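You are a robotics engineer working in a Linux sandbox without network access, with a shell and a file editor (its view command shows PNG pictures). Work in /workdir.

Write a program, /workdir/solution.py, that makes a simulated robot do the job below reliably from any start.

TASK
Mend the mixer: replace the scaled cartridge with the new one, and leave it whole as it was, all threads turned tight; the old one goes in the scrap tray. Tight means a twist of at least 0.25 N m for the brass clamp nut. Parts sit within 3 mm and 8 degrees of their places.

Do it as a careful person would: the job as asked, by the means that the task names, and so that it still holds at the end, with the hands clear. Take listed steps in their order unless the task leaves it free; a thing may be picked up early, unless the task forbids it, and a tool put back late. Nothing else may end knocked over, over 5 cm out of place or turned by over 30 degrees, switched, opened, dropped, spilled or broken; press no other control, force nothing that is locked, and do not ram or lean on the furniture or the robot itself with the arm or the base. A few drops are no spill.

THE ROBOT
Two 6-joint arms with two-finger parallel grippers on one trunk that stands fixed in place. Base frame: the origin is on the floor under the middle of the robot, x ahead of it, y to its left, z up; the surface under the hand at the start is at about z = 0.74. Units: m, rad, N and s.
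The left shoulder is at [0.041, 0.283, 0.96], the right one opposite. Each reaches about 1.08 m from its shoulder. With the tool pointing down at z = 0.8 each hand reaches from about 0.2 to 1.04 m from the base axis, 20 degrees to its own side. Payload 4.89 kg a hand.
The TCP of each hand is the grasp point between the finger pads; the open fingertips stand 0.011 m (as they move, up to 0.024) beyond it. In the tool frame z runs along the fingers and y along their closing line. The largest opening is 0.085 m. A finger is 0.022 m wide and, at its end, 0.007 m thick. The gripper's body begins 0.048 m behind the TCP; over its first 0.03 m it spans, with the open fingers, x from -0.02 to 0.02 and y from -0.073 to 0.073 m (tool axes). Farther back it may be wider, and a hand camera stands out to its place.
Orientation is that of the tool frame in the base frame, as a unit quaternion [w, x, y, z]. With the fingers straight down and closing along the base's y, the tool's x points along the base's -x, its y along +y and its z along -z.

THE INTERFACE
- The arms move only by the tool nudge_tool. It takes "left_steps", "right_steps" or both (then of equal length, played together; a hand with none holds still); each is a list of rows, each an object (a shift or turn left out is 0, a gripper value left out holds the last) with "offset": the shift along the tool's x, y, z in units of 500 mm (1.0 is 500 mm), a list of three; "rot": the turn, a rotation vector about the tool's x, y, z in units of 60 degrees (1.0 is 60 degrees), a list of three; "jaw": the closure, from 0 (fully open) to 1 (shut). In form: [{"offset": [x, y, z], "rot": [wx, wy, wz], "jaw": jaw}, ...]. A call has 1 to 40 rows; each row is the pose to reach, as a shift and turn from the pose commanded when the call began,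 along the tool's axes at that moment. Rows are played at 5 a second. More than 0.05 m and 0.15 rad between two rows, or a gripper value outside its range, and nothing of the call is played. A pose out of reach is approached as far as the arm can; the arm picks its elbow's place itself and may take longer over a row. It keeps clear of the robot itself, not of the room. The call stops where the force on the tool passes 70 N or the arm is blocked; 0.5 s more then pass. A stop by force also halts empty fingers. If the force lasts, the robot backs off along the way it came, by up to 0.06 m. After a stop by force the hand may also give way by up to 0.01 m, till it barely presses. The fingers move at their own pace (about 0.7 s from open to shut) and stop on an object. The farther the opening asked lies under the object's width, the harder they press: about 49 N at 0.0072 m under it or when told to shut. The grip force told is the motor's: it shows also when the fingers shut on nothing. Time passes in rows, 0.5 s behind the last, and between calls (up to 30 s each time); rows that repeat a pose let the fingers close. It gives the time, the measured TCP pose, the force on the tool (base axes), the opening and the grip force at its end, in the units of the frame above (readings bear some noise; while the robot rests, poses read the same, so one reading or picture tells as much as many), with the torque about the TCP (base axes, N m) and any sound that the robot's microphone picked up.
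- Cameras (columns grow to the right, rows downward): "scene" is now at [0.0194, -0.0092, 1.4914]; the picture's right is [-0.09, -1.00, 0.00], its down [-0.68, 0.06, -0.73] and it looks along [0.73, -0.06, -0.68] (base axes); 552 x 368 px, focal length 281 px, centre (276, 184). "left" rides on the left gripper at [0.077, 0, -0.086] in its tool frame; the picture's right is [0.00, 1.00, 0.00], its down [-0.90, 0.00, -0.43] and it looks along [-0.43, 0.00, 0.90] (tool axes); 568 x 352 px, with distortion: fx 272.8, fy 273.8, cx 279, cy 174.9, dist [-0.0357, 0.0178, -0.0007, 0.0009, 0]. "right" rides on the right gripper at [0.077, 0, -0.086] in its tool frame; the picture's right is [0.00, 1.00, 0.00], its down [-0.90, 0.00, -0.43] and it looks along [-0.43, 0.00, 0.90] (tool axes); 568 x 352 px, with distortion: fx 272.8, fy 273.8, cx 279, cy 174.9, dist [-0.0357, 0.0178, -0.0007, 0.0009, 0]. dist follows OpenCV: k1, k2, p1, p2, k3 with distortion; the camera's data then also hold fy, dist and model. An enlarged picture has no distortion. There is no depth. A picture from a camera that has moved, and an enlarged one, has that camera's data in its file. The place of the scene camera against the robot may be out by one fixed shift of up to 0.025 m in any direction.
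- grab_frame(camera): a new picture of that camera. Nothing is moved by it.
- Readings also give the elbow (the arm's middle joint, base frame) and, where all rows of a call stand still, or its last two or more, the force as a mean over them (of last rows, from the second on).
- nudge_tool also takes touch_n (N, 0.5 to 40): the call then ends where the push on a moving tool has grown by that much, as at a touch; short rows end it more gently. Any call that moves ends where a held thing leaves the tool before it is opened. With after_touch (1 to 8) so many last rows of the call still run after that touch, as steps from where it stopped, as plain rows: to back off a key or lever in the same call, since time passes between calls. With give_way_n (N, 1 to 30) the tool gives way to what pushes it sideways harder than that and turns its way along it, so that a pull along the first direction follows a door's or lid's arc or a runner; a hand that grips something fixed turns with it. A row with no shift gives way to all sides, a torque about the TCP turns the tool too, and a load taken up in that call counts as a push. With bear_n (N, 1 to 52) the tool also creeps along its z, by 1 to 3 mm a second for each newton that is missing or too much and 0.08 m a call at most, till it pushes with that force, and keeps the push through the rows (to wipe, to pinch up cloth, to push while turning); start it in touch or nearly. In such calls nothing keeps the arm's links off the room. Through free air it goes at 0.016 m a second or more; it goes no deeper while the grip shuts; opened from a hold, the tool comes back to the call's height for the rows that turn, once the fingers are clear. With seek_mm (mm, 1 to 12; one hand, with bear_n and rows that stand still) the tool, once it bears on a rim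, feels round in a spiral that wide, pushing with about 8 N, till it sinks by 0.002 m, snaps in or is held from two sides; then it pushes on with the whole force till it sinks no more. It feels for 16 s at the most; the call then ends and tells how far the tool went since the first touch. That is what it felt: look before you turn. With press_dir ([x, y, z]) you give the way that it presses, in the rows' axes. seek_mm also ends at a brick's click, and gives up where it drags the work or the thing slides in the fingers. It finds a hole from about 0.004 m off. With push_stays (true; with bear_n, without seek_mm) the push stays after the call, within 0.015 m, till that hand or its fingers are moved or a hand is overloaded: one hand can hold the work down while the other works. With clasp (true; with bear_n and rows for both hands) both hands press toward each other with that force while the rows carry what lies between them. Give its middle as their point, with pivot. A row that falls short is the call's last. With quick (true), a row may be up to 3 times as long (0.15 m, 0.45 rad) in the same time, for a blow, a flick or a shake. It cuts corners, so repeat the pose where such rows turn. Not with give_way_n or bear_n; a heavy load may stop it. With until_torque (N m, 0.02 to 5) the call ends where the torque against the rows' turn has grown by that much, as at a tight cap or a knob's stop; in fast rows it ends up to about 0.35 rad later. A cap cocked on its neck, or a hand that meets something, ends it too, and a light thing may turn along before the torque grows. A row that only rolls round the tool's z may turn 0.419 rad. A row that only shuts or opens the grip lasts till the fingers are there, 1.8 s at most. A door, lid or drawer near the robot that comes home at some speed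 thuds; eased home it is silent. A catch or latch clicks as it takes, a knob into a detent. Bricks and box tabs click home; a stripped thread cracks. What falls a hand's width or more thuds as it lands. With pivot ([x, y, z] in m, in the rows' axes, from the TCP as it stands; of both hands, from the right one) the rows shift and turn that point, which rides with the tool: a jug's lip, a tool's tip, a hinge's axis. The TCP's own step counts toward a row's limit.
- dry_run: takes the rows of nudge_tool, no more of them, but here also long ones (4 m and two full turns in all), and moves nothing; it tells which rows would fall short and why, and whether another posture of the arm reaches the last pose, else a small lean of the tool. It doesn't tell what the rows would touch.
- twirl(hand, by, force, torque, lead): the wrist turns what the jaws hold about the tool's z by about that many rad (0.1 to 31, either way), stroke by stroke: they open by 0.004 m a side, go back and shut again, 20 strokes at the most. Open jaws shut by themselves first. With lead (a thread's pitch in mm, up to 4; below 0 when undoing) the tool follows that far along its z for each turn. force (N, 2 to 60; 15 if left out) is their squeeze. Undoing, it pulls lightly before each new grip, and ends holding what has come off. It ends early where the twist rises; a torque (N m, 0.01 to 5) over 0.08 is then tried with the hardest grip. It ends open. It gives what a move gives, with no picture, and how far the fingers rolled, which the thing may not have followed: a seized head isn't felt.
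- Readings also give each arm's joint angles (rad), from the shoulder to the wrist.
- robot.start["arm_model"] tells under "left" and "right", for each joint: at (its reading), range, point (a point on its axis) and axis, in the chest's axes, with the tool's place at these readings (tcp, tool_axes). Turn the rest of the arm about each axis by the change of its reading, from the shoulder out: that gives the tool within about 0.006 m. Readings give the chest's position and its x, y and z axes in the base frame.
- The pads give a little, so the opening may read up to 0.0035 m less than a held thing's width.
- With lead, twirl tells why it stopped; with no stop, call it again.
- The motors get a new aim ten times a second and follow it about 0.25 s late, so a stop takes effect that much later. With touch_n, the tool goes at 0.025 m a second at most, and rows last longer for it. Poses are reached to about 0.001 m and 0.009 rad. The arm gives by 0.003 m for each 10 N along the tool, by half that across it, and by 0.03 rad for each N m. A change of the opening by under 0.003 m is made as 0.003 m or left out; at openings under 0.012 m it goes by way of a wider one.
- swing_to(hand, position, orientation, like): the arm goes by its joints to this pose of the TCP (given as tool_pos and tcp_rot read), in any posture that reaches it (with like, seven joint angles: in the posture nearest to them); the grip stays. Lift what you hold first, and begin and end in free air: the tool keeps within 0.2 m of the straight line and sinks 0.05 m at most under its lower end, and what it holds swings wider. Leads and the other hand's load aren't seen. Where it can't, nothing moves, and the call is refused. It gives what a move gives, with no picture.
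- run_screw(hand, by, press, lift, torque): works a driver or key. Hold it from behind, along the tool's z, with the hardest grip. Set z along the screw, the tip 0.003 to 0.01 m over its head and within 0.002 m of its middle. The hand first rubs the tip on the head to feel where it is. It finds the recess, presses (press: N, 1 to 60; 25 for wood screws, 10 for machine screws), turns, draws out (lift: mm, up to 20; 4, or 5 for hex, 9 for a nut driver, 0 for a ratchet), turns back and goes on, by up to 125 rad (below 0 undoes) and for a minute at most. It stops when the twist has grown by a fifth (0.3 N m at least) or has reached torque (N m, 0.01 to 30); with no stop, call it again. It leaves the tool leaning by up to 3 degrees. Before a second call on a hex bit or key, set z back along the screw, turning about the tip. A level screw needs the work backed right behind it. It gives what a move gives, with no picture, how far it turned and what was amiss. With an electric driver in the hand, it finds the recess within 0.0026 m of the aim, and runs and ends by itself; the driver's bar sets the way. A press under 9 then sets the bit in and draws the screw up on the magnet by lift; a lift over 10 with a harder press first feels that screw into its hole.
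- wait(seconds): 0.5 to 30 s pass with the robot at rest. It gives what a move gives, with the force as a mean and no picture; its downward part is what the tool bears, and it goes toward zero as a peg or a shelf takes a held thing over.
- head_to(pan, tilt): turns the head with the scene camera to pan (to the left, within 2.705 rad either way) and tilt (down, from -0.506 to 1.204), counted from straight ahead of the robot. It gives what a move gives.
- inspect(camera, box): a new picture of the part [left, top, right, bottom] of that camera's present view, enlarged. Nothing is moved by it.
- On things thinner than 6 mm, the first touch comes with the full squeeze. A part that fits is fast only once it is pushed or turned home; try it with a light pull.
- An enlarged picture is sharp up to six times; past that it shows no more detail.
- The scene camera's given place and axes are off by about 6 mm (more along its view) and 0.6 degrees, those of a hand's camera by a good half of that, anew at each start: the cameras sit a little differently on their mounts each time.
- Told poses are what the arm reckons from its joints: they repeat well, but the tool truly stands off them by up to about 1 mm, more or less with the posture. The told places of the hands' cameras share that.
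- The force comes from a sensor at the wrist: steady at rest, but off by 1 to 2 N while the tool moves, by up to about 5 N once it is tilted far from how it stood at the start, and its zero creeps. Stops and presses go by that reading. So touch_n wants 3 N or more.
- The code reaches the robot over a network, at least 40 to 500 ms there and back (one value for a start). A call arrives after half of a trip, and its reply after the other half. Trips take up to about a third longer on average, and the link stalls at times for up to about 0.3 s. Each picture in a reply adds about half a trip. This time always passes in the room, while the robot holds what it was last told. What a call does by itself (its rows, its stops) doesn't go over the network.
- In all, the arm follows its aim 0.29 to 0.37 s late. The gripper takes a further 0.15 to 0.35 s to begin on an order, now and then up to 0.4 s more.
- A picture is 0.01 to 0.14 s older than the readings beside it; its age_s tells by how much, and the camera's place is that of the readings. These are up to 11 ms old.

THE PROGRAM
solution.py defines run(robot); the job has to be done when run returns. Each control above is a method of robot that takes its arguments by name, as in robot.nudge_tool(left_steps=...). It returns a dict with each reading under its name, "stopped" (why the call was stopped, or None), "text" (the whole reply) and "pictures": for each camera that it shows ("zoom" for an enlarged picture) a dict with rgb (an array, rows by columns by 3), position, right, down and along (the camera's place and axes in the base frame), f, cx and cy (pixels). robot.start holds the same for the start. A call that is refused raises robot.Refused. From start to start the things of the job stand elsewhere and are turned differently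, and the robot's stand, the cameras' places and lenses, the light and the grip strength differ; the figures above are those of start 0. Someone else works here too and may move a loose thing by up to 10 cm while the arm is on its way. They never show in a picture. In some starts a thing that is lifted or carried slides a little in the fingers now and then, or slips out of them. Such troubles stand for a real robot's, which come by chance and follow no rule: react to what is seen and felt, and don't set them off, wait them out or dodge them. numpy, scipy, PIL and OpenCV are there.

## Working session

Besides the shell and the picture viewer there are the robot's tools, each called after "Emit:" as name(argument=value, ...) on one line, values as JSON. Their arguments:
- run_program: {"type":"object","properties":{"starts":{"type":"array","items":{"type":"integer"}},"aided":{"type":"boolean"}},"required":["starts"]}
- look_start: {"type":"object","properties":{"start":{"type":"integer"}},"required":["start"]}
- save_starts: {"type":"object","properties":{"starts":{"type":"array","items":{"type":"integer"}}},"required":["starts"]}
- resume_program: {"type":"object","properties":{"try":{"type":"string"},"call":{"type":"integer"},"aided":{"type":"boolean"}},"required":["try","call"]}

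Start 0 reads:
t: 0.0
left_tool_pos: [0.5156, 0.2201, 1.1324]
left_tcp_rot: [0.0, 0.0, 1.0, 0.0]
left_contact_force: [-0.1, 0.0, 0.1]
left_torque: [0.0, -0.01, 0.0]
left_grip_width: 0.0852
left_grasp_force: 0.1
left_joint angles: [0.141, -0.03, 0.0, 1.628, 1.597, 1.571, 0.141]
left_elbow: [0.0459, 0.4151, 1.385]
right_tool_pos: [0.6136, -0.3746, 1.1387]
right_tcp_rot: [0.001, -0.002, 1.0, -0.001]
right_contact_force: [-0.1, -0.1, 0.2]
right_torque: [0.02, -0.01, 0.0]
right_grip_width: 0.0852
right_grasp_force: 0.0
right_joint angles: [-0.161, 0.11, 0.0, 1.464, 1.578, 1.573, -0.164]
right_elbow: [0.107, -0.4211, 1.3817]
chest position: [0.0001, 0.0002, 0.9602]
chest axes: [[1.0, -0.0002, 0.0], [0.0002, 1.0, 0.0], [0.0, 0.0, 1.0]]
head pan, tilt: [-0.087, 0.745]
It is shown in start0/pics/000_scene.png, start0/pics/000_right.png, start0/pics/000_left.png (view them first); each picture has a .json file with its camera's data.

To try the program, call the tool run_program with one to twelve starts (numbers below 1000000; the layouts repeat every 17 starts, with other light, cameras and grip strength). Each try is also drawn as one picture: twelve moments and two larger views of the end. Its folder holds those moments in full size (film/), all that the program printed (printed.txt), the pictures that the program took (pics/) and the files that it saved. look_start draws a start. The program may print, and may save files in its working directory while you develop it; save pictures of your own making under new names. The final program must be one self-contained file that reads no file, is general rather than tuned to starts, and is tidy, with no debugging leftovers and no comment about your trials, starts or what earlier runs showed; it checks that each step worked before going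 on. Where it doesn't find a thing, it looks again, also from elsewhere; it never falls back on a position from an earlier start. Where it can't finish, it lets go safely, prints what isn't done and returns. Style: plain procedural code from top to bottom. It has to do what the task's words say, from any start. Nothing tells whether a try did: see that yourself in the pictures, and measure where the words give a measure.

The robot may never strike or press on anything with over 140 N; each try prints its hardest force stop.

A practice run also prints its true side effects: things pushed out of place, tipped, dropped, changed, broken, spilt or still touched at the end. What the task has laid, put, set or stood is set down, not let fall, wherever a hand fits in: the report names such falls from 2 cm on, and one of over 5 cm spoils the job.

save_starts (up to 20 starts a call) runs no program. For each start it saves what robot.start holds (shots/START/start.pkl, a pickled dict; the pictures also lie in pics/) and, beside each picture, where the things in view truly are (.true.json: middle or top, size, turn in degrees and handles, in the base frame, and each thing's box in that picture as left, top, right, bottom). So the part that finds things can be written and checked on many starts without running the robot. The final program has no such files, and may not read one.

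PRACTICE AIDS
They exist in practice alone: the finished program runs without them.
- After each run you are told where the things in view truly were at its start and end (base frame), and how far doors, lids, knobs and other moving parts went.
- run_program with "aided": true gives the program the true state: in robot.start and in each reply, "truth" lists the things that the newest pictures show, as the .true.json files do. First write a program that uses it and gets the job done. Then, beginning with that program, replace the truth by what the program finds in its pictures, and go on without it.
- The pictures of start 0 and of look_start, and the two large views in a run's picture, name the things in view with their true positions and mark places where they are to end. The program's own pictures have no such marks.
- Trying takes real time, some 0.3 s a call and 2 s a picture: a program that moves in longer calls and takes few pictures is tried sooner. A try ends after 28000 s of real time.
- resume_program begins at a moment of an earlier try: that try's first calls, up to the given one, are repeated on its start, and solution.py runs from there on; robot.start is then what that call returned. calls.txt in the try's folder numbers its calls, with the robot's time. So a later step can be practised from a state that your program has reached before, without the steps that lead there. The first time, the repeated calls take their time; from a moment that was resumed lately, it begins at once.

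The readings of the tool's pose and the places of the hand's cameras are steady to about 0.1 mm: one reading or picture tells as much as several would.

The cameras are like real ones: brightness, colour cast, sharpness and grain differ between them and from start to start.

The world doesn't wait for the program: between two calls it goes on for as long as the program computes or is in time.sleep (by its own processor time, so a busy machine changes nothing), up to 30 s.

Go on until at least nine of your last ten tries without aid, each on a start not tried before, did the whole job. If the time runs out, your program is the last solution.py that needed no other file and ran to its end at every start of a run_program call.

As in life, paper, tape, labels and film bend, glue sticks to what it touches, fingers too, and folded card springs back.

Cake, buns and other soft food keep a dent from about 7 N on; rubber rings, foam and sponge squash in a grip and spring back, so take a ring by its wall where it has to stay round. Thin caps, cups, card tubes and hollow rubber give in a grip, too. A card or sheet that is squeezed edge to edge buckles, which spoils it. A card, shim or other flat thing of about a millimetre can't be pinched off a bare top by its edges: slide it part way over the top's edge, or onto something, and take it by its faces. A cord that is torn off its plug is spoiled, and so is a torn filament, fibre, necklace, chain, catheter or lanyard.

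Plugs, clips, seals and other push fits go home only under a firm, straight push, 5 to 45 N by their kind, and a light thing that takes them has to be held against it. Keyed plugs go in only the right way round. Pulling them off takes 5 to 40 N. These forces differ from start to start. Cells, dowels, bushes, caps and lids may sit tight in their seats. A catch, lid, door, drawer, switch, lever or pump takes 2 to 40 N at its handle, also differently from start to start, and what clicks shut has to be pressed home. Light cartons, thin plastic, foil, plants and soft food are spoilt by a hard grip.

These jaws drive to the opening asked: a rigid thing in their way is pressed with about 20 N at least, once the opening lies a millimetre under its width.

```bash
cd /workdir; ls -laR . | head -50; cat start0/pics/*.json
```

```text
.:
total 16
drwxr-xr-x  4 agent agent 4096 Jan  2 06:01 .
drwxr-xr-x 22 root  root  4096 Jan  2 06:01 ..
drwxr-xr-x  2 agent agent 4096 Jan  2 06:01 pics
drwxr-xr-x  3 agent agent 4096 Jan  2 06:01 start0

./pics:
total 8
drwxr-xr-x 2 agent agent 4096 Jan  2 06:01 .
drwxr-xr-x 4 agent agent 4096 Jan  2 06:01 ..

./start0:
total 12
drwxr-xr-x 3 agent agent 4096 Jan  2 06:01 .
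drwxr-xr-x 4 agent agent 4096 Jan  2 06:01 ..
drwxr-xr-x 2 agent agent 4096 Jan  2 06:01 pics

./start0/pics:
total 720
drwxr-xr-x 2 agent agent   4096 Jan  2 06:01 .
drwxr-xr-x 3 agent agent   4096 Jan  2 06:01 ..
-rw-r--r-- 1 agent agent    272 Jan  1  1970 000_left.json
-rw-r--r-- 1 agent agent 195084 Jan  1  1970 000_left.png
-rw-r--r-- 1 agent agent    277 Jan  1  1970 000_right.json
-rw-r--r-- 1 agent agent 284692 Jan  1  1970 000_right.png
-rw-r--r-- 1 agent agent    200 Jan  1  1970 000_scene.json
-rw-r--r-- 1 agent agent 233314 Jan  1  1970 000_scene.png
{"position": [0.4384, 0.2191, 1.2193], "right": [0.0009, 1.0, -0.0019], "down": [0.9026, 0.0, 0.4303], "along": [0.4303, -0.0021, -0.9026], "f": 272.8, "cx": 279.0, "cy": 174.9, "fy": 273.8, "dist": [-0.0357, 0.0178, -0.0007, 0.0009, 0], "model": "radial", "age_s": 0.032}{"position": [0.5354, -0.3752, 1.2254], "right": [-0.0022, 1.0, -0.0025], "down": [0.9022, 0.0031, 0.4313], "along": [0.4313, -0.0013, -0.9022], "f": 272.8, "cx": 279.0, "cy": 174.9, "fy": 273.8, "dist": [-0.0357, 0.0178, -0.0007, 0.0009, 0], "model": "radial", "age_s": 0.049}{"position": [0.0194, -0.0092, 1.4914], "right": [-0.0868, -0.9962, 0.0], "down": [-0.6758, 0.0589, -0.7347], "along": [0.7319, -0.0638, -0.6784], "f": 281.2, "cx": 276.0, "cy": 184.0, "age_s": 0.043}
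```

View /workdir/start0/pics/000_scene.png

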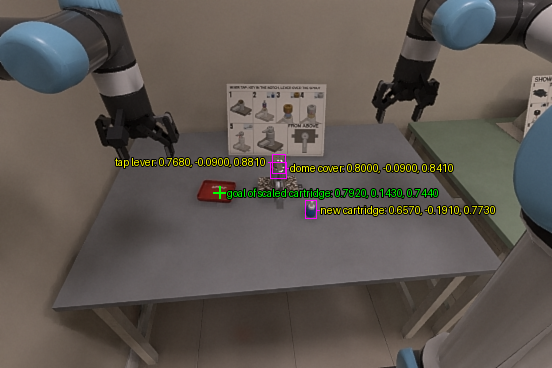

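View /workdir/start0/pics/000_right.png

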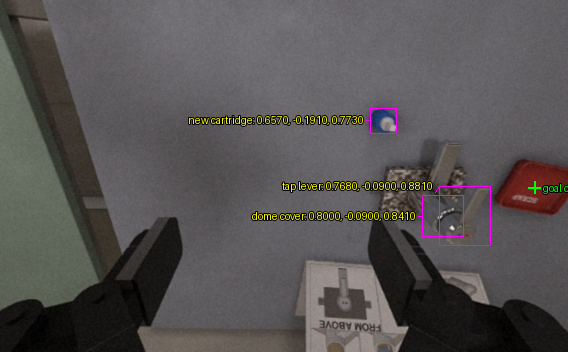

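View /workdir/start0/pics/000_left.png

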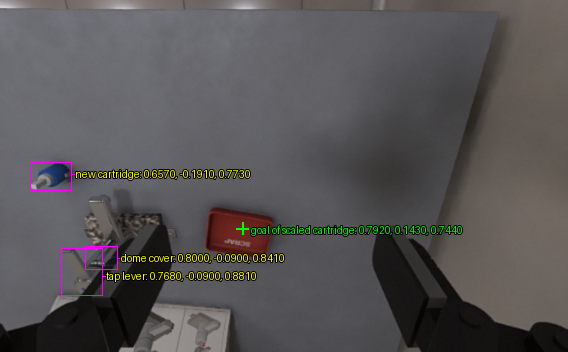

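Emit:
save_starts(starts=[0,1,2,3,4,5,6,7,8,9,10,11,12,13,14,15,16])

```text
shots/0: start.pkl, pics/000_scene.true.json, pics/000_right.true.json, pics/000_left.true.json
shots/1: start.pkl, pics/000_scene.true.json, pics/000_right.true.json, pics/000_left.true.json
shots/2: start.pkl, pics/000_scene.true.json, pics/000_right.true.json, pics/000_left.true.json
shots/3: start.pkl, pics/000_scene.true.json, pics/000_right.true.json, pics/000_left.true.json
shots/4: start.pkl, pics/000_scene.true.json, pics/000_right.true.json, pics/000_left.true.json
shots/5: start.pkl, pics/000_scene.true.json, pics/000_right.true.json, pics/000_left.true.json
shots/6: start.pkl, pics/000_scene.true.json, pics/000_right.true.json, pics/000_left.true.json
shots/7: start.pkl, pics/000_scene.true.json, pics/000_right.true.json, pics/000_left.true.json
shots/8: start.pkl, pics/000_scene.true.json, pics/000_right.true.json, pics/000_left.true.json
shots/9: start.pkl, pics/000_scene.true.json, pics/000_right.true.json, pics/000_left.true.json
shots/10: start.pkl, pics/000_scene.true.json, pics/000_right.true.json, pics/000_left.true.json
shots/11: start.pkl, pics/000_scene.true.json, pics/000_right.true.json, pics/000_left.true.json
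shots/12: start.pkl, pics/000_scene.true.json, pics/000_right.true.json, pics/000_left.true.json
shots/13: start.pkl, pics/000_scene.true.json, pics/000_right.true.json, pics/000_left.true.json
shots/14: start.pkl, pics/000_scene.true.json, pics/000_right.true.json, pics/000_left.true.json
shots/15: start.pkl, pics/000_scene.true.json, pics/000_right.true.json, pics/000_left.true.json
shots/16: start.pkl, pics/000_scene.true.json, pics/000_right.true.json, pics/000_left.true.json
```

```bash
cd /workdir; ls -R shots | head -30; nproc; free -g; python3 -c "import cv2,scipy,numpy;print(cv2.__version__,scipy.__version__,numpy.__version__)"; python3 --version; pip list 2>/dev/null
```

```text
shots:
0
1
10
11
12
13
14
15
16
2
3
4
5
6
7
8
9

shots/0:
pics
start.pkl

shots/0/pics:
000_left.json
000_left.png
000_left.true.json
000_right.json
000_right.png
000_right.true.json
2
               total        used        free      shared  buff/cache   available
Mem:               3           0           3           0           0           3
Swap:              0           0           0
4.12.0 1.16.1 2.3.5
Python 3.13.15
```

```bash
cd /workdir; cat shots/0/pics/*.true.json; echo; python3 -c "
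import pickle
s=pickle.load(open('shots/0/start.pkl','rb'))
for k,v in s.items():
    if k=='pictures':
        for c,p in v.items(): print(c,{a:(b if a!='rgb' else b.shape) for a,b in p.items()})
    else: print(k,':',v)
"
python3 - <<'E'
import json,glob,pickle
for i in range(17):
    print(i)
    s=pickle.load(open(f'shots/{i}/start.pkl','rb'))
    print('  ',s['left_tool_pos'],s['right_tool_pos'],s['head pan, tilt'], s['pictures']['scene']['position'])
    d={}
    for c in ['scene','left','right']:
        t=json.load(open(f'shots/{i}/pics/000_{c}.true.json'))
        for o in (t if isinstance(t,list) else t.get('things',t)):
            d[o['name']]=o
    for k,o in d.items(): print('   ',{a:b for a,b in o.items() if a!='box'})
E
python3 -c "import mujoco" ; python3 -c "import matplotlib"; python3 -c "import torch"
```

```text
{"time_s": 0.0, "things": [{"name": "new cartridge", "centre": [0.657, -0.191, 0.773], "size": [0.035, 0.038, 0.066], "yaw": 171.0, "tilt": 0, "foot_top_z": [0.74, 0.806], "box": [30, 162, 71, 190]}, {"name": "dome cover", "centre": [0.8, -0.09, 0.841], "size": [0.058, 0.057, 0.042], "yaw": -90.0, "tilt": 0, "foot_top_z": [0.82, 0.862], "box": [85, 246, 117, 269]}, {"name": "tap lever", "centre": [0.768, -0.09, 0.881], "size": [0.046, 0.111, 0.038], "yaw": -90.0, "tilt": 0, "foot_top_z": [0.863, 0.9], "box": [61, 248, 102, 295]}, {"name": "scrap tray", "top": [0.792, 0.143, 0.744], "size": [0.116, 0.086], "yaw": -101.0}]}{"time_s": 0.0, "things": [{"name": "new cartridge", "centre": [0.657, -0.191, 0.773], "size": [0.035, 0.038, 0.066], "yaw": 171.0, "tilt": 0, "foot_top_z": [0.74, 0.806], "box": [370, 108, 396, 133]}, {"name": "dome cover", "centre": [0.8, -0.09, 0.841], "size": [0.058, 0.057, 0.042], "yaw": -90.0, "tilt": 0, "foot_top_z":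 [0.82, 0.862], "box": [422, 195, 463, 236]}, {"name": "tap lever", "centre": [0.768, -0.09, 0.881], "size": [0.046, 0.111, 0.038], "yaw": -90.0, "tilt": 0, "foot_top_z": [0.863, 0.9], "box": [439, 186, 490, 245]}, {"name": "scrap tray", "top": [0.792, 0.143, 0.744], "size": [0.116, 0.086], "yaw": -101.0}]}{"time_s": 0.0, "things": [{"name": "new cartridge", "centre": [0.657, -0.191, 0.773], "size": [0.035, 0.038, 0.066], "yaw": 171.0, "tilt": 0, "foot_top_z": [0.74, 0.806], "box": [305, 200, 316, 218]}, {"name": "dome cover", "centre": [0.8, -0.09, 0.841], "size": [0.058, 0.057, 0.042], "yaw": -90.0, "tilt": 0, "foot_top_z": [0.82, 0.862], "box": [270, 162, 286, 178]}, {"name": "tap lever", "centre": [0.768, -0.09, 0.881], "size": [0.046, 0.111, 0.038], "yaw": -90.0, "tilt": 0, "foot_top_z": [0.863, 0.9], "box": [272, 154, 285, 173]}, {"name": "scrap tray", "top": [0.792, 0.143, 0.744], "size": [0.116, 0.086], "yaw": -101.0}]}
stopped : None
text : t: 0.0
left_tool_pos: [0.5156, 0.2201, 1.1324]
left_tcp_rot: [0.0, 0.0, 1.0, 0.0]
left_contact_force: [-0.1, 0.0, 0.1]
left_torque: [0.0, -0.01, 0.0]
left_grip_width: 0.0852
left_grasp_force: 0.1
left_joint angles: [0.141, -0.03, 0.0, 1.628, 1.597, 1.571, 0.141]
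left_elbow: [0.0459, 0.4151, 1.385]
right_tool_pos: [0.6136, -0.3746, 1.1387]
right_tcp_rot: [0.001, -0.002, 1.0, -0.001]
right_contact_force: [-0.1, -0.1, 0.2]
right_torque: [0.02, -0.01, 0.0]
right_grip_width: 0.0852
right_grasp_force: 0.0
right_joint angles: [-0.161, 0.11, 0.0, 1.464, 1.578, 1.573, -0.164]
right_elbow: [0.107, -0.4211, 1.3817]
chest position: [0.0001, 0.0002, 0.9602]
chest axes: [[1.0, -0.0002, 0.0], [0.0002, 1.0, 0.0], [0.0, 0.0, 1.0]]
head pan, tilt: [-0.087, 0.745]
t : 0.0
left_tool_pos : [0.5156, 0.2201, 1.1324]
left_tcp_rot : [0.0, 0.0, 1.0, 0.0]
left_contact_force : [-0.1, 0.0, 0.1]
left_torque : [0.0, -0.01, 0.0]
left_grip_width : 0.0852
left_grasp_force : 0.1
left_joint angles : [0.141, -0.03, 0.0, 1.628, 1.597, 1.571, 0.141]
left_elbow : [0.0459, 0.4151, 1.385]
right_tool_pos : [0.6136, -0.3746, 1.1387]
right_tcp_rot : [0.001, -0.002, 1.0, -0.001]
right_contact_force : [-0.1, -0.1, 0.2]
right_torque : [0.02, -0.01, 0.0]
right_grip_width : 0.0852
right_grasp_force : 0.0
right_joint angles : [-0.161, 0.11, 0.0, 1.464, 1.578, 1.573, -0.164]
right_elbow : [0.107, -0.4211, 1.3817]
chest position : [0.0001, 0.0002, 0.9602]
chest axes : [[1.0, -0.0002, 0.0], [0.0002, 1.0, 0.0], [0.0, 0.0, 1.0]]
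head pan, tilt : [-0.087, 0.745]
scene {'position': array([ 0.0194, -0.0092,  1.4914]), 'right': array([-0.0868, -0.9962,  0.    ]), 'down': array([-0.6758,  0.0589, -0.7347]), 'along': array([ 0.7319, -0.0638, -0.6784]), 'f': 281.2, 'cx': 276.0, 'cy': 184.0, 'age_s': 0.043, 'rgb': (368, 552, 3)}
right {'position': array([ 0.5354, -0.3752,  1.2254]), 'right': array([-0.0022,  1.    , -0.0025]), 'down': array([0.9022, 0.0031, 0.4313]), 'along': array([ 0.4313, -0.0013, -0.9022]), 'f': 272.8, 'cx': 279.0, 'cy': 174.9, 'fy': 273.8, 'dist': array([-0.0357,  0.0178, -0.0007,  0.0009,  0.    ]), 'model': 'radial', 'age_s': 0.049, 'rgb': (352, 568, 3)}
left {'position': array([0.4384, 0.2191, 1.2193]), 'right': array([ 9.0e-04,  1.0e+00, -1.9e-03]), 'down': array([0.9026, 0.    , 0.4303]), 'along': array([ 0.4303, -0.0021, -0.9026]), 'f': 272.8, 'cx': 279.0, 'cy': 174.9, 'fy': 273.8, 'dist': array([-0.0357,  0.0178, -0.0007,  0.0009,  0.    ]), 'model': 'radial', 'age_s': 0.032, 'rgb': (352, 568, 3)}
arm_model : {'left': {'at': [0.1405, -0.03019, 0.00017, 1.62752, 1.59767, 1.57045, 0.1405], 'range': [[-2.96706, 2.96706], [-1.65806, 1.95477], [0.0, 0.0], [0.03491, 2.86234], [-1.15192, 4.76475], [-2.96706, 2.96706], [-3.05433, 3.05433]], 'point': [[0.06, 0.42, 0.0], [0.0407, 0.2834, 0.0], [0.0407, 0.2834, 0.0], [0.0463, 0.4149, 0.4248], [0.4343, 0.36, 0.4144], [0.4165, 0.2342, 0.4144], [0.5156, 0.2202, 0.3145]], 'axis': [[0.0, 0.0, -1.0], [0.1401, 0.9901, 0.0], [0.0, 0.0, 0.0], [0.1401, 0.9901, 0.0], [-0.1401, -0.9901, 0.0], [0.9901, -0.1401, 0.0004], [-0.0003, 0.0004, 1.0]], 'slides': [False, False, False, False, False, False, False], 'tcp': [0.5156, 0.2201, 0.1724], 'tool_axes': [[-1.0, 0.0, -0.0003], [0.0, 1.0, -0.0004], [0.0003, -0.0004, -1.0]]}, 'right': {'at': [-0.16109, 0.11048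, 0.0, 1.4652, 1.57708, 1.57184, -0.16476], 'range': [[-2.96706, 2.96706], [-1.65806, 1.95477], [0.0, 0.0], [0.03491, 2.86234], [-1.15192, 4.76475], [-2.96706, 2.96706], [-3.05433, 3.05433]], 'point': [[0.06, -0.42, 0.0], [0.0821, -0.2838, 0.0], [0.0821, -0.2838, 0.0], [0.1074, -0.4206, 0.4224], [0.4943, -0.4835, 0.4205], [0.5147, -0.3581, 0.4205], [0.6135, -0.3743, 0.3207]], 'axis': [[0.0, 0.0, 1.0], [0.1604, 0.987, 0.0], [0.0, 0.0, 0.0], [0.1604, 0.987, 0.0], [-0.1604, -0.987, 0.0], [-0.987, 0.1604, -0.0014], [0.0012, -0.0013, -1.0]], 'slides': [False, False, False, False, False, False, False], 'tcp': [0.6137, -0.3745, 0.1786], 'tool_axes': [[-1.0, -0.0036, -0.0012], [-0.0036, 1.0, -0.0013], [0.0012, -0.0013, -1.0]]}}
0
   [0.5156, 0.2201, 1.1324] [0.6136, -0.3746, 1.1387] [-0.087, 0.745] [ 0.0194 -0.0092  1.4914]
    {'name': 'new cartridge', 'centre': [0.657, -0.191, 0.773], 'size': [0.035, 0.038, 0.066], 'yaw': 171.0, 'tilt': 0, 'foot_top_z': [0.74, 0.806]}
    {'name': 'dome cover', 'centre': [0.8, -0.09, 0.841], 'size': [0.058, 0.057, 0.042], 'yaw': -90.0, 'tilt': 0, 'foot_top_z': [0.82, 0.862]}
    {'name': 'tap lever', 'centre': [0.768, -0.09, 0.881], 'size': [0.046, 0.111, 0.038], 'yaw': -90.0, 'tilt': 0, 'foot_top_z': [0.863, 0.9]}
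    {'name': 'scrap tray', 'top': [0.792, 0.143, 0.744], 'size': [0.116, 0.086], 'yaw': -101.0}
1
   [0.5034, 0.2477, 1.0801] [0.5948, -0.2846, 1.123] [-0.016, 0.763] [ 0.0186 -0.0016  1.4895]
    {'name': 'new cartridge', 'centre': [0.765, -0.23, 0.773], 'size': [0.035, 0.038, 0.066], 'yaw': 76.0, 'tilt': 0, 'foot_top_z': [0.74, 0.806]}
    {'name': 'dome cover', 'centre': [0.7, -0.04, 0.841], 'size': [0.058, 0.057, 0.042], 'yaw': -90.0, 'tilt': 0, 'foot_top_z': [0.82, 0.862]}
    {'name': 'tap lever', 'centre': [0.668, -0.04, 0.881], 'size': [0.046, 0.111, 0.038], 'yaw': -90.0, 'tilt': 0, 'foot_top_z': [0.863, 0.9]}
    {'name': 'scrap tray', 'centre': [0.76, 0.235, 0.751], 'size': [0.13, 0.1, 0.022], 'yaw': -73.0, 'tilt': 0, 'foot_top_z': [0.74, 0.762]}
2
   [0.5056, 0.2407, 1.1172] [0.5799, -0.2256, 1.1389] [0.19, 0.771] [0.0162 0.0197 1.4887]
    {'name': 'new cartridge', 'centre': [0.872, 0.048, 0.773], 'size': [0.035, 0.038, 0.066], 'yaw': 46.0, 'tilt': 0, 'foot_top_z': [0.74, 0.806]}
    {'name': 'dome cover', 'centre': [0.75, 0.01, 0.841], 'size': [0.058, 0.057, 0.042], 'yaw': -90.0, 'tilt': 0, 'foot_top_z': [0.82, 0.862]}
    {'name': 'tap lever', 'centre': [0.718, 0.01, 0.881], 'size': [0.046, 0.111, 0.038], 'yaw': -90.0, 'tilt': 0, 'foot_top_z': [0.863, 0.9]}
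    {'name': 'scrap tray', 'centre': [0.642, 0.274, 0.751], 'size': [0.13, 0.1, 0.022], 'yaw': -129.0, 'tilt': 0, 'foot_top_z': [0.74, 0.762]}
3
   [0.5268, 0.192, 1.1675] [0.6602, -0.3964, 1.0981] [-0.225, 0.757] [ 0.0164 -0.0235  1.4901]
    {'name': 'new cartridge', 'centre': [0.689, -0.23, 0.773], 'size': [0.035, 0.038, 0.066], 'yaw': -163.0, 'tilt': 0, 'foot_top_z': [0.74, 0.806]}
    {'name': 'dome cover', 'centre': [0.75, -0.09, 0.841], 'size': [0.058, 0.057, 0.042], 'yaw': -90.0, 'tilt': 0, 'foot_top_z': [0.82, 0.862]}
    {'name': 'tap lever', 'centre': [0.718, -0.09, 0.881], 'size': [0.046, 0.111, 0.038], 'yaw': -90.0, 'tilt': 0, 'foot_top_z': [0.863, 0.9]}
    {'name': 'scrap tray', 'top': [0.673, 0.105, 0.744], 'size': [0.116, 0.086], 'yaw': -113.0}
4
   [0.4916, 0.2698, 1.164] [0.5049, -0.2429, 1.1437] [0.108, 0.634] [0.0255 0.0121 1.5036]
    {'name': 'new cartridge', 'centre': [0.735, -0.156, 0.773], 'size': [0.035, 0.038, 0.066], 'yaw': -55.0, 'tilt': 0, 'foot_top_z': [0.74, 0.806]}
    {'name': 'dome cover', 'centre': [0.75, 0.01, 0.841], 'size': [0.058, 0.057, 0.042], 'yaw': -90.0, 'tilt': 0, 'foot_top_z': [0.82, 0.862]}
    {'name': 'tap lever', 'centre': [0.718, 0.01, 0.881], 'size': [0.046, 0.111, 0.038], 'yaw': -90.0, 'tilt': 0, 'foot_top_z': [0.863, 0.9]}
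    {'name': 'scrap tray', 'top': [0.655, 0.314, 0.744], 'size': [0.116, 0.086], 'yaw': -56.0}
5
   [0.5771, 0.2741, 1.1481] [0.5073, -0.2389, 1.1227] [-0.017, 0.812] [ 0.0153 -0.0019  1.4846]
    {'name': 'new cartridge', 'centre': [0.757, -0.195, 0.773], 'size': [0.035, 0.038, 0.066], 'yaw': 41.0, 'tilt': 0, 'foot_top_z': [0.74, 0.806]}
    {'name': 'dome cover', 'centre': [0.7, -0.04, 0.841], 'size': [0.058, 0.057, 0.042], 'yaw': -90.0, 'tilt': 0, 'foot_top_z': [0.82, 0.862]}
    {'name': 'tap lever', 'centre': [0.668, -0.04, 0.881], 'size': [0.046, 0.111, 0.038], 'yaw': -90.0, 'tilt': 0, 'foot_top_z': [0.863, 0.9]}
    {'name': 'scrap tray', 'centre': [0.648, 0.181, 0.751], 'size': [0.13, 0.1, 0.022], 'yaw': -61.0, 'tilt': 0, 'foot_top_z': [0.74, 0.762]}
6
   [0.5825, 0.3291, 1.1256] [0.4985, -0.2559, 1.1786] [0.093, 0.607] [0.027  0.0104 1.5064]
    {'name': 'new cartridge', 'centre': [0.932, -0.151, 0.773], 'size': [0.035, 0.038, 0.066], 'yaw': 19.0, 'tilt': 0, 'foot_top_z': [0.74, 0.806]}
    {'name': 'dome cover', 'centre': [0.85, 0.01, 0.841], 'size': [0.058, 0.057, 0.042], 'yaw': -90.0, 'tilt': 0, 'foot_top_z': [0.82, 0.862]}
    {'name': 'tap lever', 'centre': [0.818, 0.01, 0.881], 'size': [0.046, 0.111, 0.038], 'yaw': -90.0, 'tilt': 0, 'foot_top_z': [0.863, 0.9]}
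    {'name': 'scrap tray', 'top': [0.848, 0.192, 0.744], 'size': [0.116, 0.086], 'yaw': -102.0}
7
   [0.4971, 0.259, 1.1769] [0.566, -0.1832, 1.1073] [-0.044, 0.675] [ 0.0238 -0.0048  1.4989]
    {'name': 'new cartridge', 'centre': [0.735, -0.115, 0.773], 'size': [0.035, 0.038, 0.066], 'yaw': 91.0, 'tilt': 0, 'foot_top_z': [0.74, 0.806]}
    {'name': 'dome cover', 'centre': [0.85, 0.01, 0.841], 'size': [0.058, 0.057, 0.042], 'yaw': -90.0, 'tilt': 0, 'foot_top_z': [0.82, 0.862]}
    {'name': 'tap lever', 'centre': [0.818, 0.01, 0.881], 'size': [0.046, 0.111, 0.038], 'yaw': -90.0, 'tilt': 0, 'foot_top_z': [0.863, 0.9]}
    {'name': 'scrap tray', 'top': [0.877, 0.222, 0.744], 'size': [0.116, 0.086], 'yaw': -97.0}
8
   [0.6206, 0.1767, 1.0775] [0.5014, -0.2496, 1.1267] [-0.065, 0.738] [ 0.0199 -0.0069  1.4921]
    {'name': 'new cartridge', 'centre': [0.758, -0.286, 0.773], 'size': [0.035, 0.038, 0.066], 'yaw': 164.0, 'tilt': 0, 'foot_top_z': [0.74, 0.806]}
    {'name': 'dome cover', 'centre': [0.8, -0.09, 0.841], 'size': [0.058, 0.057, 0.042], 'yaw': -90.0, 'tilt': 0, 'foot_top_z': [0.82, 0.862]}
    {'name': 'tap lever', 'centre': [0.768, -0.09, 0.881], 'size': [0.046, 0.111, 0.038], 'yaw': -90.0, 'tilt': 0, 'foot_top_z': [0.863, 0.9]}
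    {'name': 'scrap tray', 'centre': [0.798, 0.222, 0.751], 'size': [0.13, 0.1, 0.022], 'yaw': -55.0, 'tilt': 0, 'foot_top_z': [0.74, 0.762]}
9
   [0.6132, 0.2706, 1.1195] [0.5248, -0.1964, 1.1294] [0.021, 0.801] [0.016  0.0021 1.4856]
    {'name': 'new cartridge', 'centre': [0.715, -0.151, 0.773], 'size': [0.035, 0.038, 0.066], 'yaw': 72.0, 'tilt': 0, 'foot_top_z': [0.74, 0.806]}
    {'name': 'dome cover', 'centre': [0.75, 0.01, 0.841], 'size': [0.058, 0.057, 0.042], 'yaw': -90.0, 'tilt': 0, 'foot_top_z': [0.82, 0.862]}
    {'name': 'tap lever', 'centre': [0.718, 0.01, 0.881], 'size': [0.046, 0.111, 0.038], 'yaw': -90.0, 'tilt': 0, 'foot_top_z': [0.863, 0.9]}
    {'name': 'scrap tray', 'centre': [0.627, 0.197, 0.751], 'size': [0.13, 0.1, 0.022], 'yaw': -124.0, 'tilt': 0, 'foot_top_z': [0.74, 0.762]}
10
   [0.5349, 0.1667, 1.1176] [0.615, -0.2713, 1.0765] [-0.162, 0.581] [ 0.0272 -0.0187  1.5096]
    {'name': 'new cartridge', 'centre': [0.817, -0.264, 0.773], 'size': [0.035, 0.038, 0.066], 'yaw': -15.0, 'tilt': 0, 'foot_top_z': [0.74, 0.806]}
    {'name': 'dome cover', 'centre': [0.8, -0.04, 0.841], 'size': [0.058, 0.057, 0.042], 'yaw': -90.0, 'tilt': 0, 'foot_top_z': [0.82, 0.862]}
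    {'name': 'tap lever', 'centre': [0.768, -0.04, 0.881], 'size': [0.046, 0.111, 0.038], 'yaw': -90.0, 'tilt': 0, 'foot_top_z': [0.863, 0.9]}
    {'name': 'scrap tray', 'centre': [0.702, 0.153, 0.751], 'size': [0.13, 0.1, 0.022], 'yaw': -84.0, 'tilt': 0, 'foot_top_z': [0.74, 0.762]}
11
   [0.5305, 0.1796, 1.1758] [0.551, -0.3613, 1.0889] [-0.017, 0.742] [ 0.02   -0.0018  1.4917]
    {'name': 'new cartridge', 'centre': [0.696, -0.276, 0.773], 'size': [0.035, 0.038, 0.066], 'yaw': -131.0, 'tilt': 0, 'foot_top_z': [0.74, 0.806]}
    {'name': 'dome cover', 'centre': [0.75, -0.09, 0.841], 'size': [0.058, 0.057, 0.042], 'yaw': -90.0, 'tilt': 0, 'foot_top_z': [0.82, 0.862]}
    {'name': 'tap lever', 'centre': [0.718, -0.09, 0.881], 'size': [0.046, 0.111, 0.038], 'yaw': -90.0, 'tilt': 0, 'foot_top_z': [0.863, 0.9]}
    {'name': 'scrap tray', 'top': [0.72, 0.217, 0.744], 'size': [0.116, 0.086], 'yaw': -87.0}
12
   [0.5493, 0.2372, 1.1814] [0.577, -0.2003, 1.1283] [0.136, 0.777] [0.0168 0.0141 1.4881]
    {'name': 'new cartridge', 'centre': [0.739, -0.169, 0.773], 'size': [0.035, 0.038, 0.066], 'yaw': -18.0, 'tilt': 0, 'foot_top_z': [0.74, 0.806]}
    {'name': 'dome cover', 'centre': [0.75, 0.01, 0.841], 'size': [0.058, 0.057, 0.042], 'yaw': -90.0, 'tilt': 0, 'foot_top_z': [0.82, 0.862]}
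    {'name': 'tap lever', 'centre': [0.718, 0.01, 0.881], 'size': [0.046, 0.111, 0.038], 'yaw': -90.0, 'tilt': 0, 'foot_top_z': [0.863, 0.9]}
    {'name': 'scrap tray', 'top': [0.741, 0.262, 0.744], 'size': [0.116, 0.086], 'yaw': -66.0}
13
   [0.5303, 0.1823, 1.1343] [0.5619, -0.2461, 1.0957] [0.136, 0.712] [0.0209 0.0147 1.4949]
    {'name': 'new cartridge', 'centre': [0.985, -0.091, 0.773], 'size': [0.035, 0.038, 0.066], 'yaw': 158.0, 'tilt': 0, 'foot_top_z': [0.74, 0.806]}
    {'name': 'dome cover', 'centre': [0.85, -0.09, 0.841], 'size': [0.058, 0.057, 0.042], 'yaw': -90.0, 'tilt': 0, 'foot_top_z': [0.82, 0.862]}
    {'name': 'tap lever', 'centre': [0.818, -0.09, 0.881], 'size': [0.046, 0.111, 0.038], 'yaw': -90.0, 'tilt': 0, 'foot_top_z': [0.863, 0.9]}
    {'name': 'scrap tray', 'top': [0.879, 0.154, 0.744], 'size': [0.116, 0.086], 'yaw': -124.0}
14
   [0.5362, 0.164, 1.1569] [0.5597, -0.2176, 1.1214] [0.077, 0.723] [0.0209 0.0083 1.4939]
    {'name': 'new cartridge', 'centre': [0.809, -0.215, 0.773], 'size': [0.035, 0.038, 0.066], 'yaw': 140.0, 'tilt': 0, 'foot_top_z': [0.74, 0.806]}
    {'name': 'dome cover', 'centre': [0.8, -0.04, 0.841], 'size': [0.058, 0.057, 0.042], 'yaw': -90.0, 'tilt': 0, 'foot_top_z': [0.82, 0.862]}
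    {'name': 'tap lever', 'centre': [0.768, -0.04, 0.881], 'size': [0.046, 0.111, 0.038], 'yaw': -90.0, 'tilt': 0, 'foot_top_z': [0.863, 0.9]}
    {'name': 'scrap tray', 'top': [0.894, 0.251, 0.744], 'size': [0.116, 0.086], 'yaw': -86.0}
15
   [0.5355, 0.1662, 1.1571] [0.6181, -0.3528, 1.0901] [0.147, 0.831] [0.0128 0.0146 1.4825]
    {'name': 'new cartridge', 'centre': [0.735, -0.067, 0.773], 'size': [0.035, 0.038, 0.066], 'yaw': 84.0, 'tilt': 0, 'foot_top_z': [0.74, 0.806]}
    {'name': 'dome cover', 'centre': [0.65, -0.09, 0.841], 'size': [0.058, 0.057, 0.042], 'yaw': -90.0, 'tilt': 0, 'foot_top_z': [0.82, 0.862]}
    {'name': 'tap lever', 'centre': [0.618, -0.09, 0.881], 'size': [0.046, 0.111, 0.038], 'yaw': -90.0, 'tilt': 0, 'foot_top_z': [0.863, 0.9]}
    {'name': 'scrap tray', 'centre': [0.607, 0.146, 0.751], 'size': [0.13, 0.1, 0.022], 'yaw': -79.0, 'tilt': 0, 'foot_top_z': [0.74, 0.762]}
16
   [0.5588, 0.1986, 1.084] [0.5698, -0.3017, 1.0981] [0.021, 0.716] [0.0215 0.0022 1.4945]
    {'name': 'new cartridge', 'centre': [0.845, -0.176, 0.773], 'size': [0.035, 0.038, 0.066], 'yaw': -133.0, 'tilt': 0, 'foot_top_z': [0.74, 0.806]}
    {'name': 'dome cover', 'centre': [0.8, -0.04, 0.841], 'size': [0.058, 0.057, 0.042], 'yaw': -90.0, 'tilt': 0, 'foot_top_z': [0.82, 0.862]}
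    {'name': 'tap lever', 'centre': [0.768, -0.04, 0.881], 'size': [0.046, 0.111, 0.038], 'yaw': -90.0, 'tilt': 0, 'foot_top_z': [0.863, 0.9]}
    {'name': 'scrap tray', 'centre': [0.781, 0.227, 0.751], 'size': [0.13, 0.1, 0.022], 'yaw': -109.0, 'tilt': 0, 'foot_top_z': [0.74, 0.762]}Traceback (most recent call last):
  File "<string>", line 1, in <module>
    import matplotlib
ModuleNotFoundError: No module named 'matplotlib'
Traceback (most recent call last):
  File "<string>", line 1, in <module>
    import torch
ModuleNotFoundError: No module named 'torch'
```

```bash
cd /workdir; cat > solution.py <<'E'
import numpy as np
from PIL import Image
def run(robot):
    r = robot.inspect(camera="scene", box=[220, 78, 330, 160])
    print(r["text"]); print({k:(v if k!='rgb' else v.shape) for k,v in r["pictures"]["zoom"].items()})
    r = robot.inspect(camera="scene", box=[224, 80, 280, 124])
    r = robot.inspect(camera="scene", box=[272, 80, 328, 124])
    r = robot.inspect(camera="scene", box=[235, 145, 327, 220])
    r = robot.inspect(camera="right", box=[360, 100, 510, 250])
    print(r["text"]); print({k:(v if k!='rgb' else v.shape) for k,v in r["pictures"]["zoom"].items()})
    r = robot.inspect(camera="left", box=[20, 150, 180, 300])
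    r = robot.nudge_tool(right_steps=[{"offset":[0,0.05,0],"rot":[0,0,0],"jaw":0}])
    print(r["text"]); print(r.keys(), r["pictures"].keys())
    r = robot.grab_frame(camera="right")
    print(r["text"]); print(r.keys(), r["pictures"].keys())
    r = robot.dry_run(right_steps=[{"offset":[-1.2,0.05,0.3],"rot":[0,0,0],"jaw":0}])
    print(r["text"]); print(r.keys(), r["pictures"].keys())
E
```

```text
(no output)
```

Emit:
run_program(starts=[0], aided=true)

```text
start 0: the program ran to its end; ended at 2 s after 9 calls; force stops 0; side effects: none; picture: runs/002_start0/film.png
truly, at the start (base frame, m): new cartridge middle [0.657, -0.191, 0.773], turned 171.0 degrees; dome cover middle [0.8, -0.09, 0.841], turned -90.0 degrees; tap lever middle [0.768, -0.09, 0.881], turned -90.0 degrees; scrap tray top [0.792, 0.143, 0.744], turned -101.0 degrees
truly, at the end (base frame, m): new cartridge middle [0.657, -0.191, 0.773], turned 171.0 degrees; dome cover middle [0.8, -0.09, 0.841], turned -90.0 degrees; tap lever middle [0.768, -0.09, 0.881], turned -90.0 degrees; scrap tray top [0.792, 0.143, 0.744], turned -101.0 degrees
4.49 times; it has an f, cx and cy of its own
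{'position': array([ 0.0194, -0.0092,  1.4914]), 'right': array([-0.0866, -0.9962,  0.    ]), 'down': array([-0.6758,  0.0587, -0.7347]), 'along': array([ 0.732 , -0.0636, -0.6784]), 'f': 1261.9, 'cx': 280.5, 'cy': 475.7, 'age_s': 0.023, 'rgb': (368, 552, 3)}
2.31 times; it has an f, cx and cy of its own
{'position': array([ 0.5355, -0.3751,  1.2254]), 'right': array([-0.0024,  1.    , -0.0025]), 'down': array([0.9021, 0.0033, 0.4313]), 'along': array([ 0.4313, -0.0013, -0.9021]), 'f': 630.4, 'cx': -80.8, 'cy': 174.8, 'age_s': 0.038, 'rgb': (351, 568, 3)}
t: 1.7
left_tool_pos: [0.5157, 0.2202, 1.1325]
left_tcp_rot: [0.0, 0.0, 1.0, 0.0]
left_contact_force: [0.1, 0.0, 0.1]
left_torque: [0.01, 0.03, 0.01]
left_grip_width: 0.0852
left_grasp_force: 0.0
left_joint angles: [0.141, -0.03, 0.0, 1.627, 1.597, 1.571, 0.14]
left_elbow: [0.0459, 0.4151, 1.385]
right_tool_pos: [0.6139, -0.3497, 1.1385]
right_tcp_rot: [0.001, -0.002, 1.0, -0.002]
right_contact_force: [0.3, 0.1, -0.1]
right_torque: [0.01, 0.02, 0.01]
right_grip_width: 0.0852
right_grasp_force: 0.1
right_joint angles: [-0.115, 0.117, 0.0, 1.457, 1.576, 1.573, -0.119]
right_elbow: [0.1101, -0.4189, 1.3821]
right joints allow a turn about the tool's z of: [3.142, -2.793]
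chest position: [0.0001, 0.0002, 0.9602]
chest axes: [[1.0, 0.0, 0.0], [0.0, 1.0, 0.0], [0.0, 0.0, 1.0]]
head pan, tilt: [-0.087, 0.745]
dict_keys(['stopped', 'text', 't', 'left_tool_pos', 'left_tcp_rot', 'left_contact_force', 'left_torque', 'left_grip_width', 'left_grasp_force', 'left_joint angles', 'left_elbow', 'right_tool_pos', 'right_tcp_rot', 'right_contact_force', 'right_torque', 'right_grip_width', 'right_grasp_force', 'right_joint angles', 'right_elbow', "right joints allow a turn about the tool's z of", 'chest position', 'chest axes', 'head pan, tilt', 'truth', 'pictures']) dict_keys([])
taken
dict_keys(['stopped', 'text', 'taken', 'truth', 'pictures']) dict_keys(['right'])
right hand would fall short: row 1 (row 1: joint 3 at its end (1 is at the shoulder); short by 0.316 m and 0.0 rad; no clear posture reaches the last pose from here)
dict_keys(['stopped', 'text', 'right hand would fall short', 'truth', 'pictures']) dict_keys([])
```

```bash
cd /workdir; ls -R runs; cat runs/002_start0/calls.txt; python3 -c "import mujoco; print(mujoco.__version__)"
```

```text
runs:
002_start0

runs/002_start0:
calls.txt
film
film.png
pics
printed.txt
solution.py

runs/002_start0/film:
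00_0s.png
01_0s.png
02_0s.png
03_0s.png
04_0s.png
05_0s.png
06_2s.png
07_2s.png
08_2s.png
09_2s.png
10_2s.png
11_2s.png

runs/002_start0/pics:
000_left.json
000_left.png
000_right.json
000_right.png
000_scene.json
000_scene.png
001_zoom.json
001_zoom.png
002_zoom.json
002_zoom.png
003_zoom.json
003_zoom.png
004_zoom.json
004_zoom.png
005_zoom.json
005_zoom.png
006_zoom.json
006_zoom.png
008_right.json
008_right.png
1 0.1 s inspect
2 0.2 s inspect
3 0.3 s inspect
4 0.5 s inspect
5 0.6 s inspect
6 0.8 s inspect
7 1.7 s nudge_tool
8 1.8 s grab_frame
9 1.9 s dry_run
3.10.0
```

View /workdir/runs/002_start0/pics/001_zoom.png

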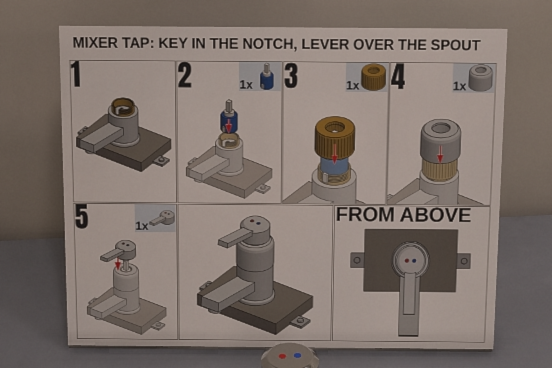

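View /workdir/runs/002_start0/pics/004_zoom.png

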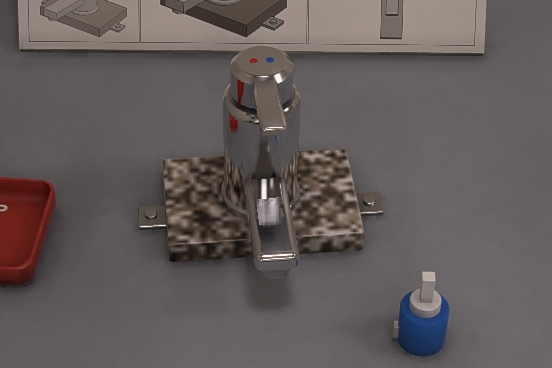

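View /workdir/runs/002_start0/pics/005_zoom.png

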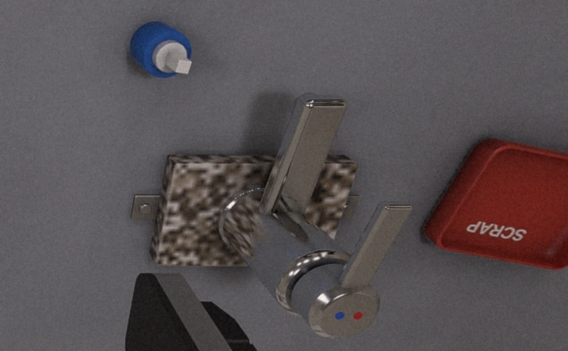

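View /workdir/runs/002_start0/film.png

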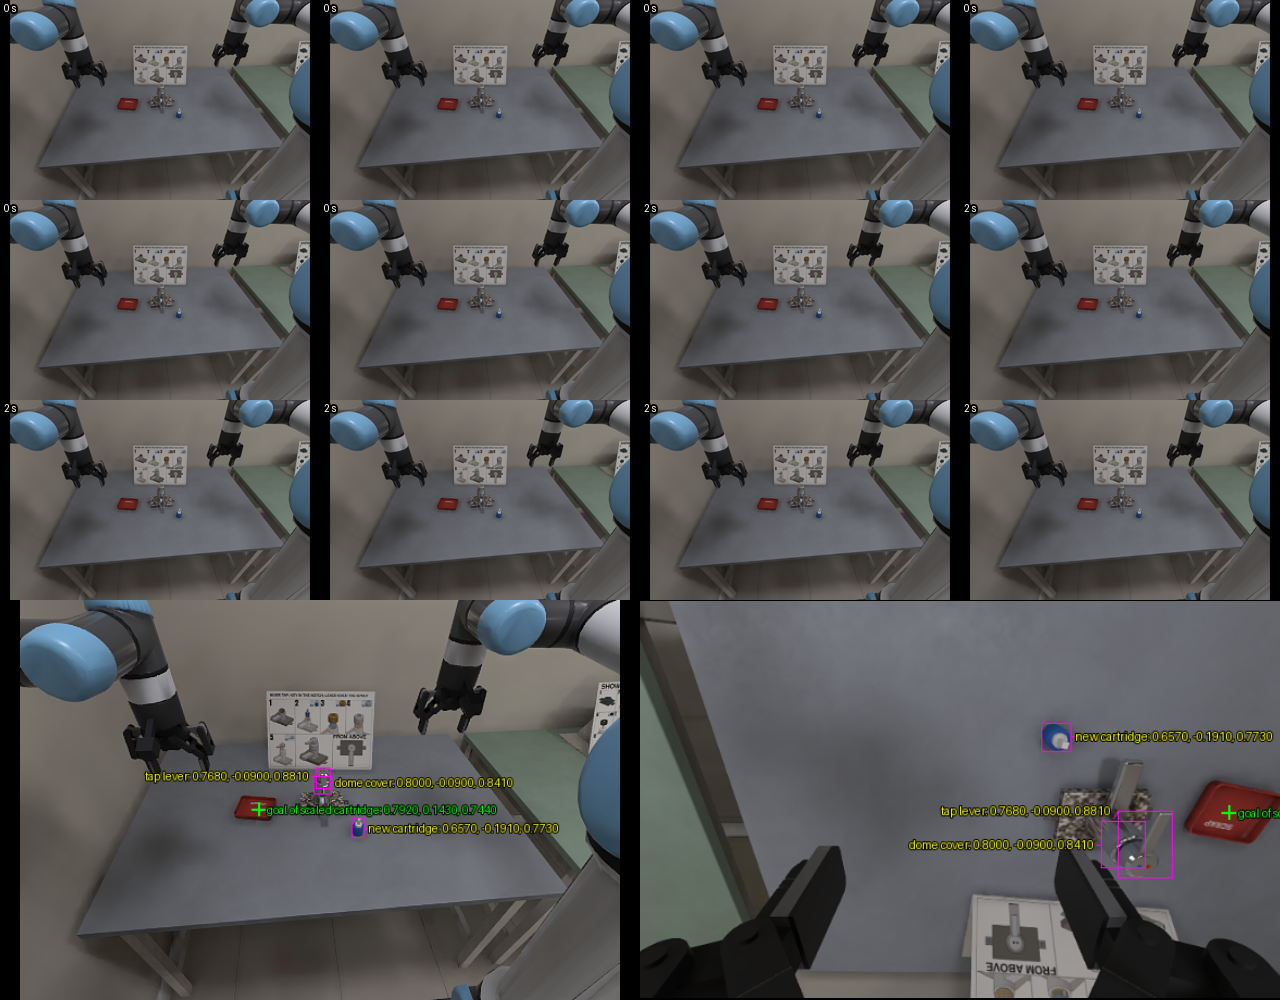

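View /workdir/runs/002_start0/pics/002_zoom.png

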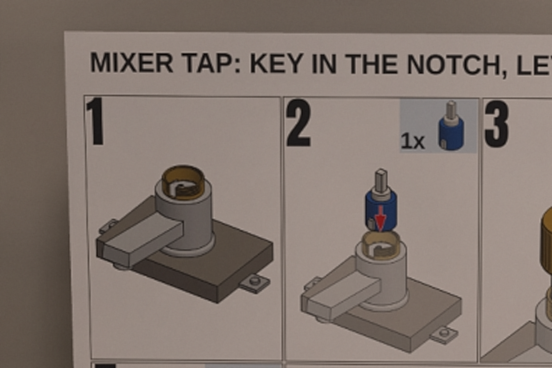

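View /workdir/runs/002_start0/pics/003_zoom.png

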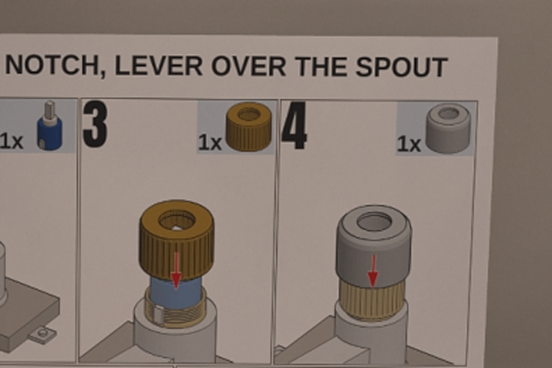

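```bash
cd /workdir; python3 - <<'E'
from PIL import Image
import pickle
ims=[Image.fromarray(pickle.load(open(f'shots/{i}/start.pkl','rb'))['pictures']['scene']['rgb']) for i in range(1,17)]
W=Image.new('RGB',(4*452,4*260))
for k,im in enumerate(ims): W.paste(im.crop((50,40,502,300)),((k%4)*452,(k//4)*260))
W.save('pics/all_scene.png')
E
```

```text
(no output)
```

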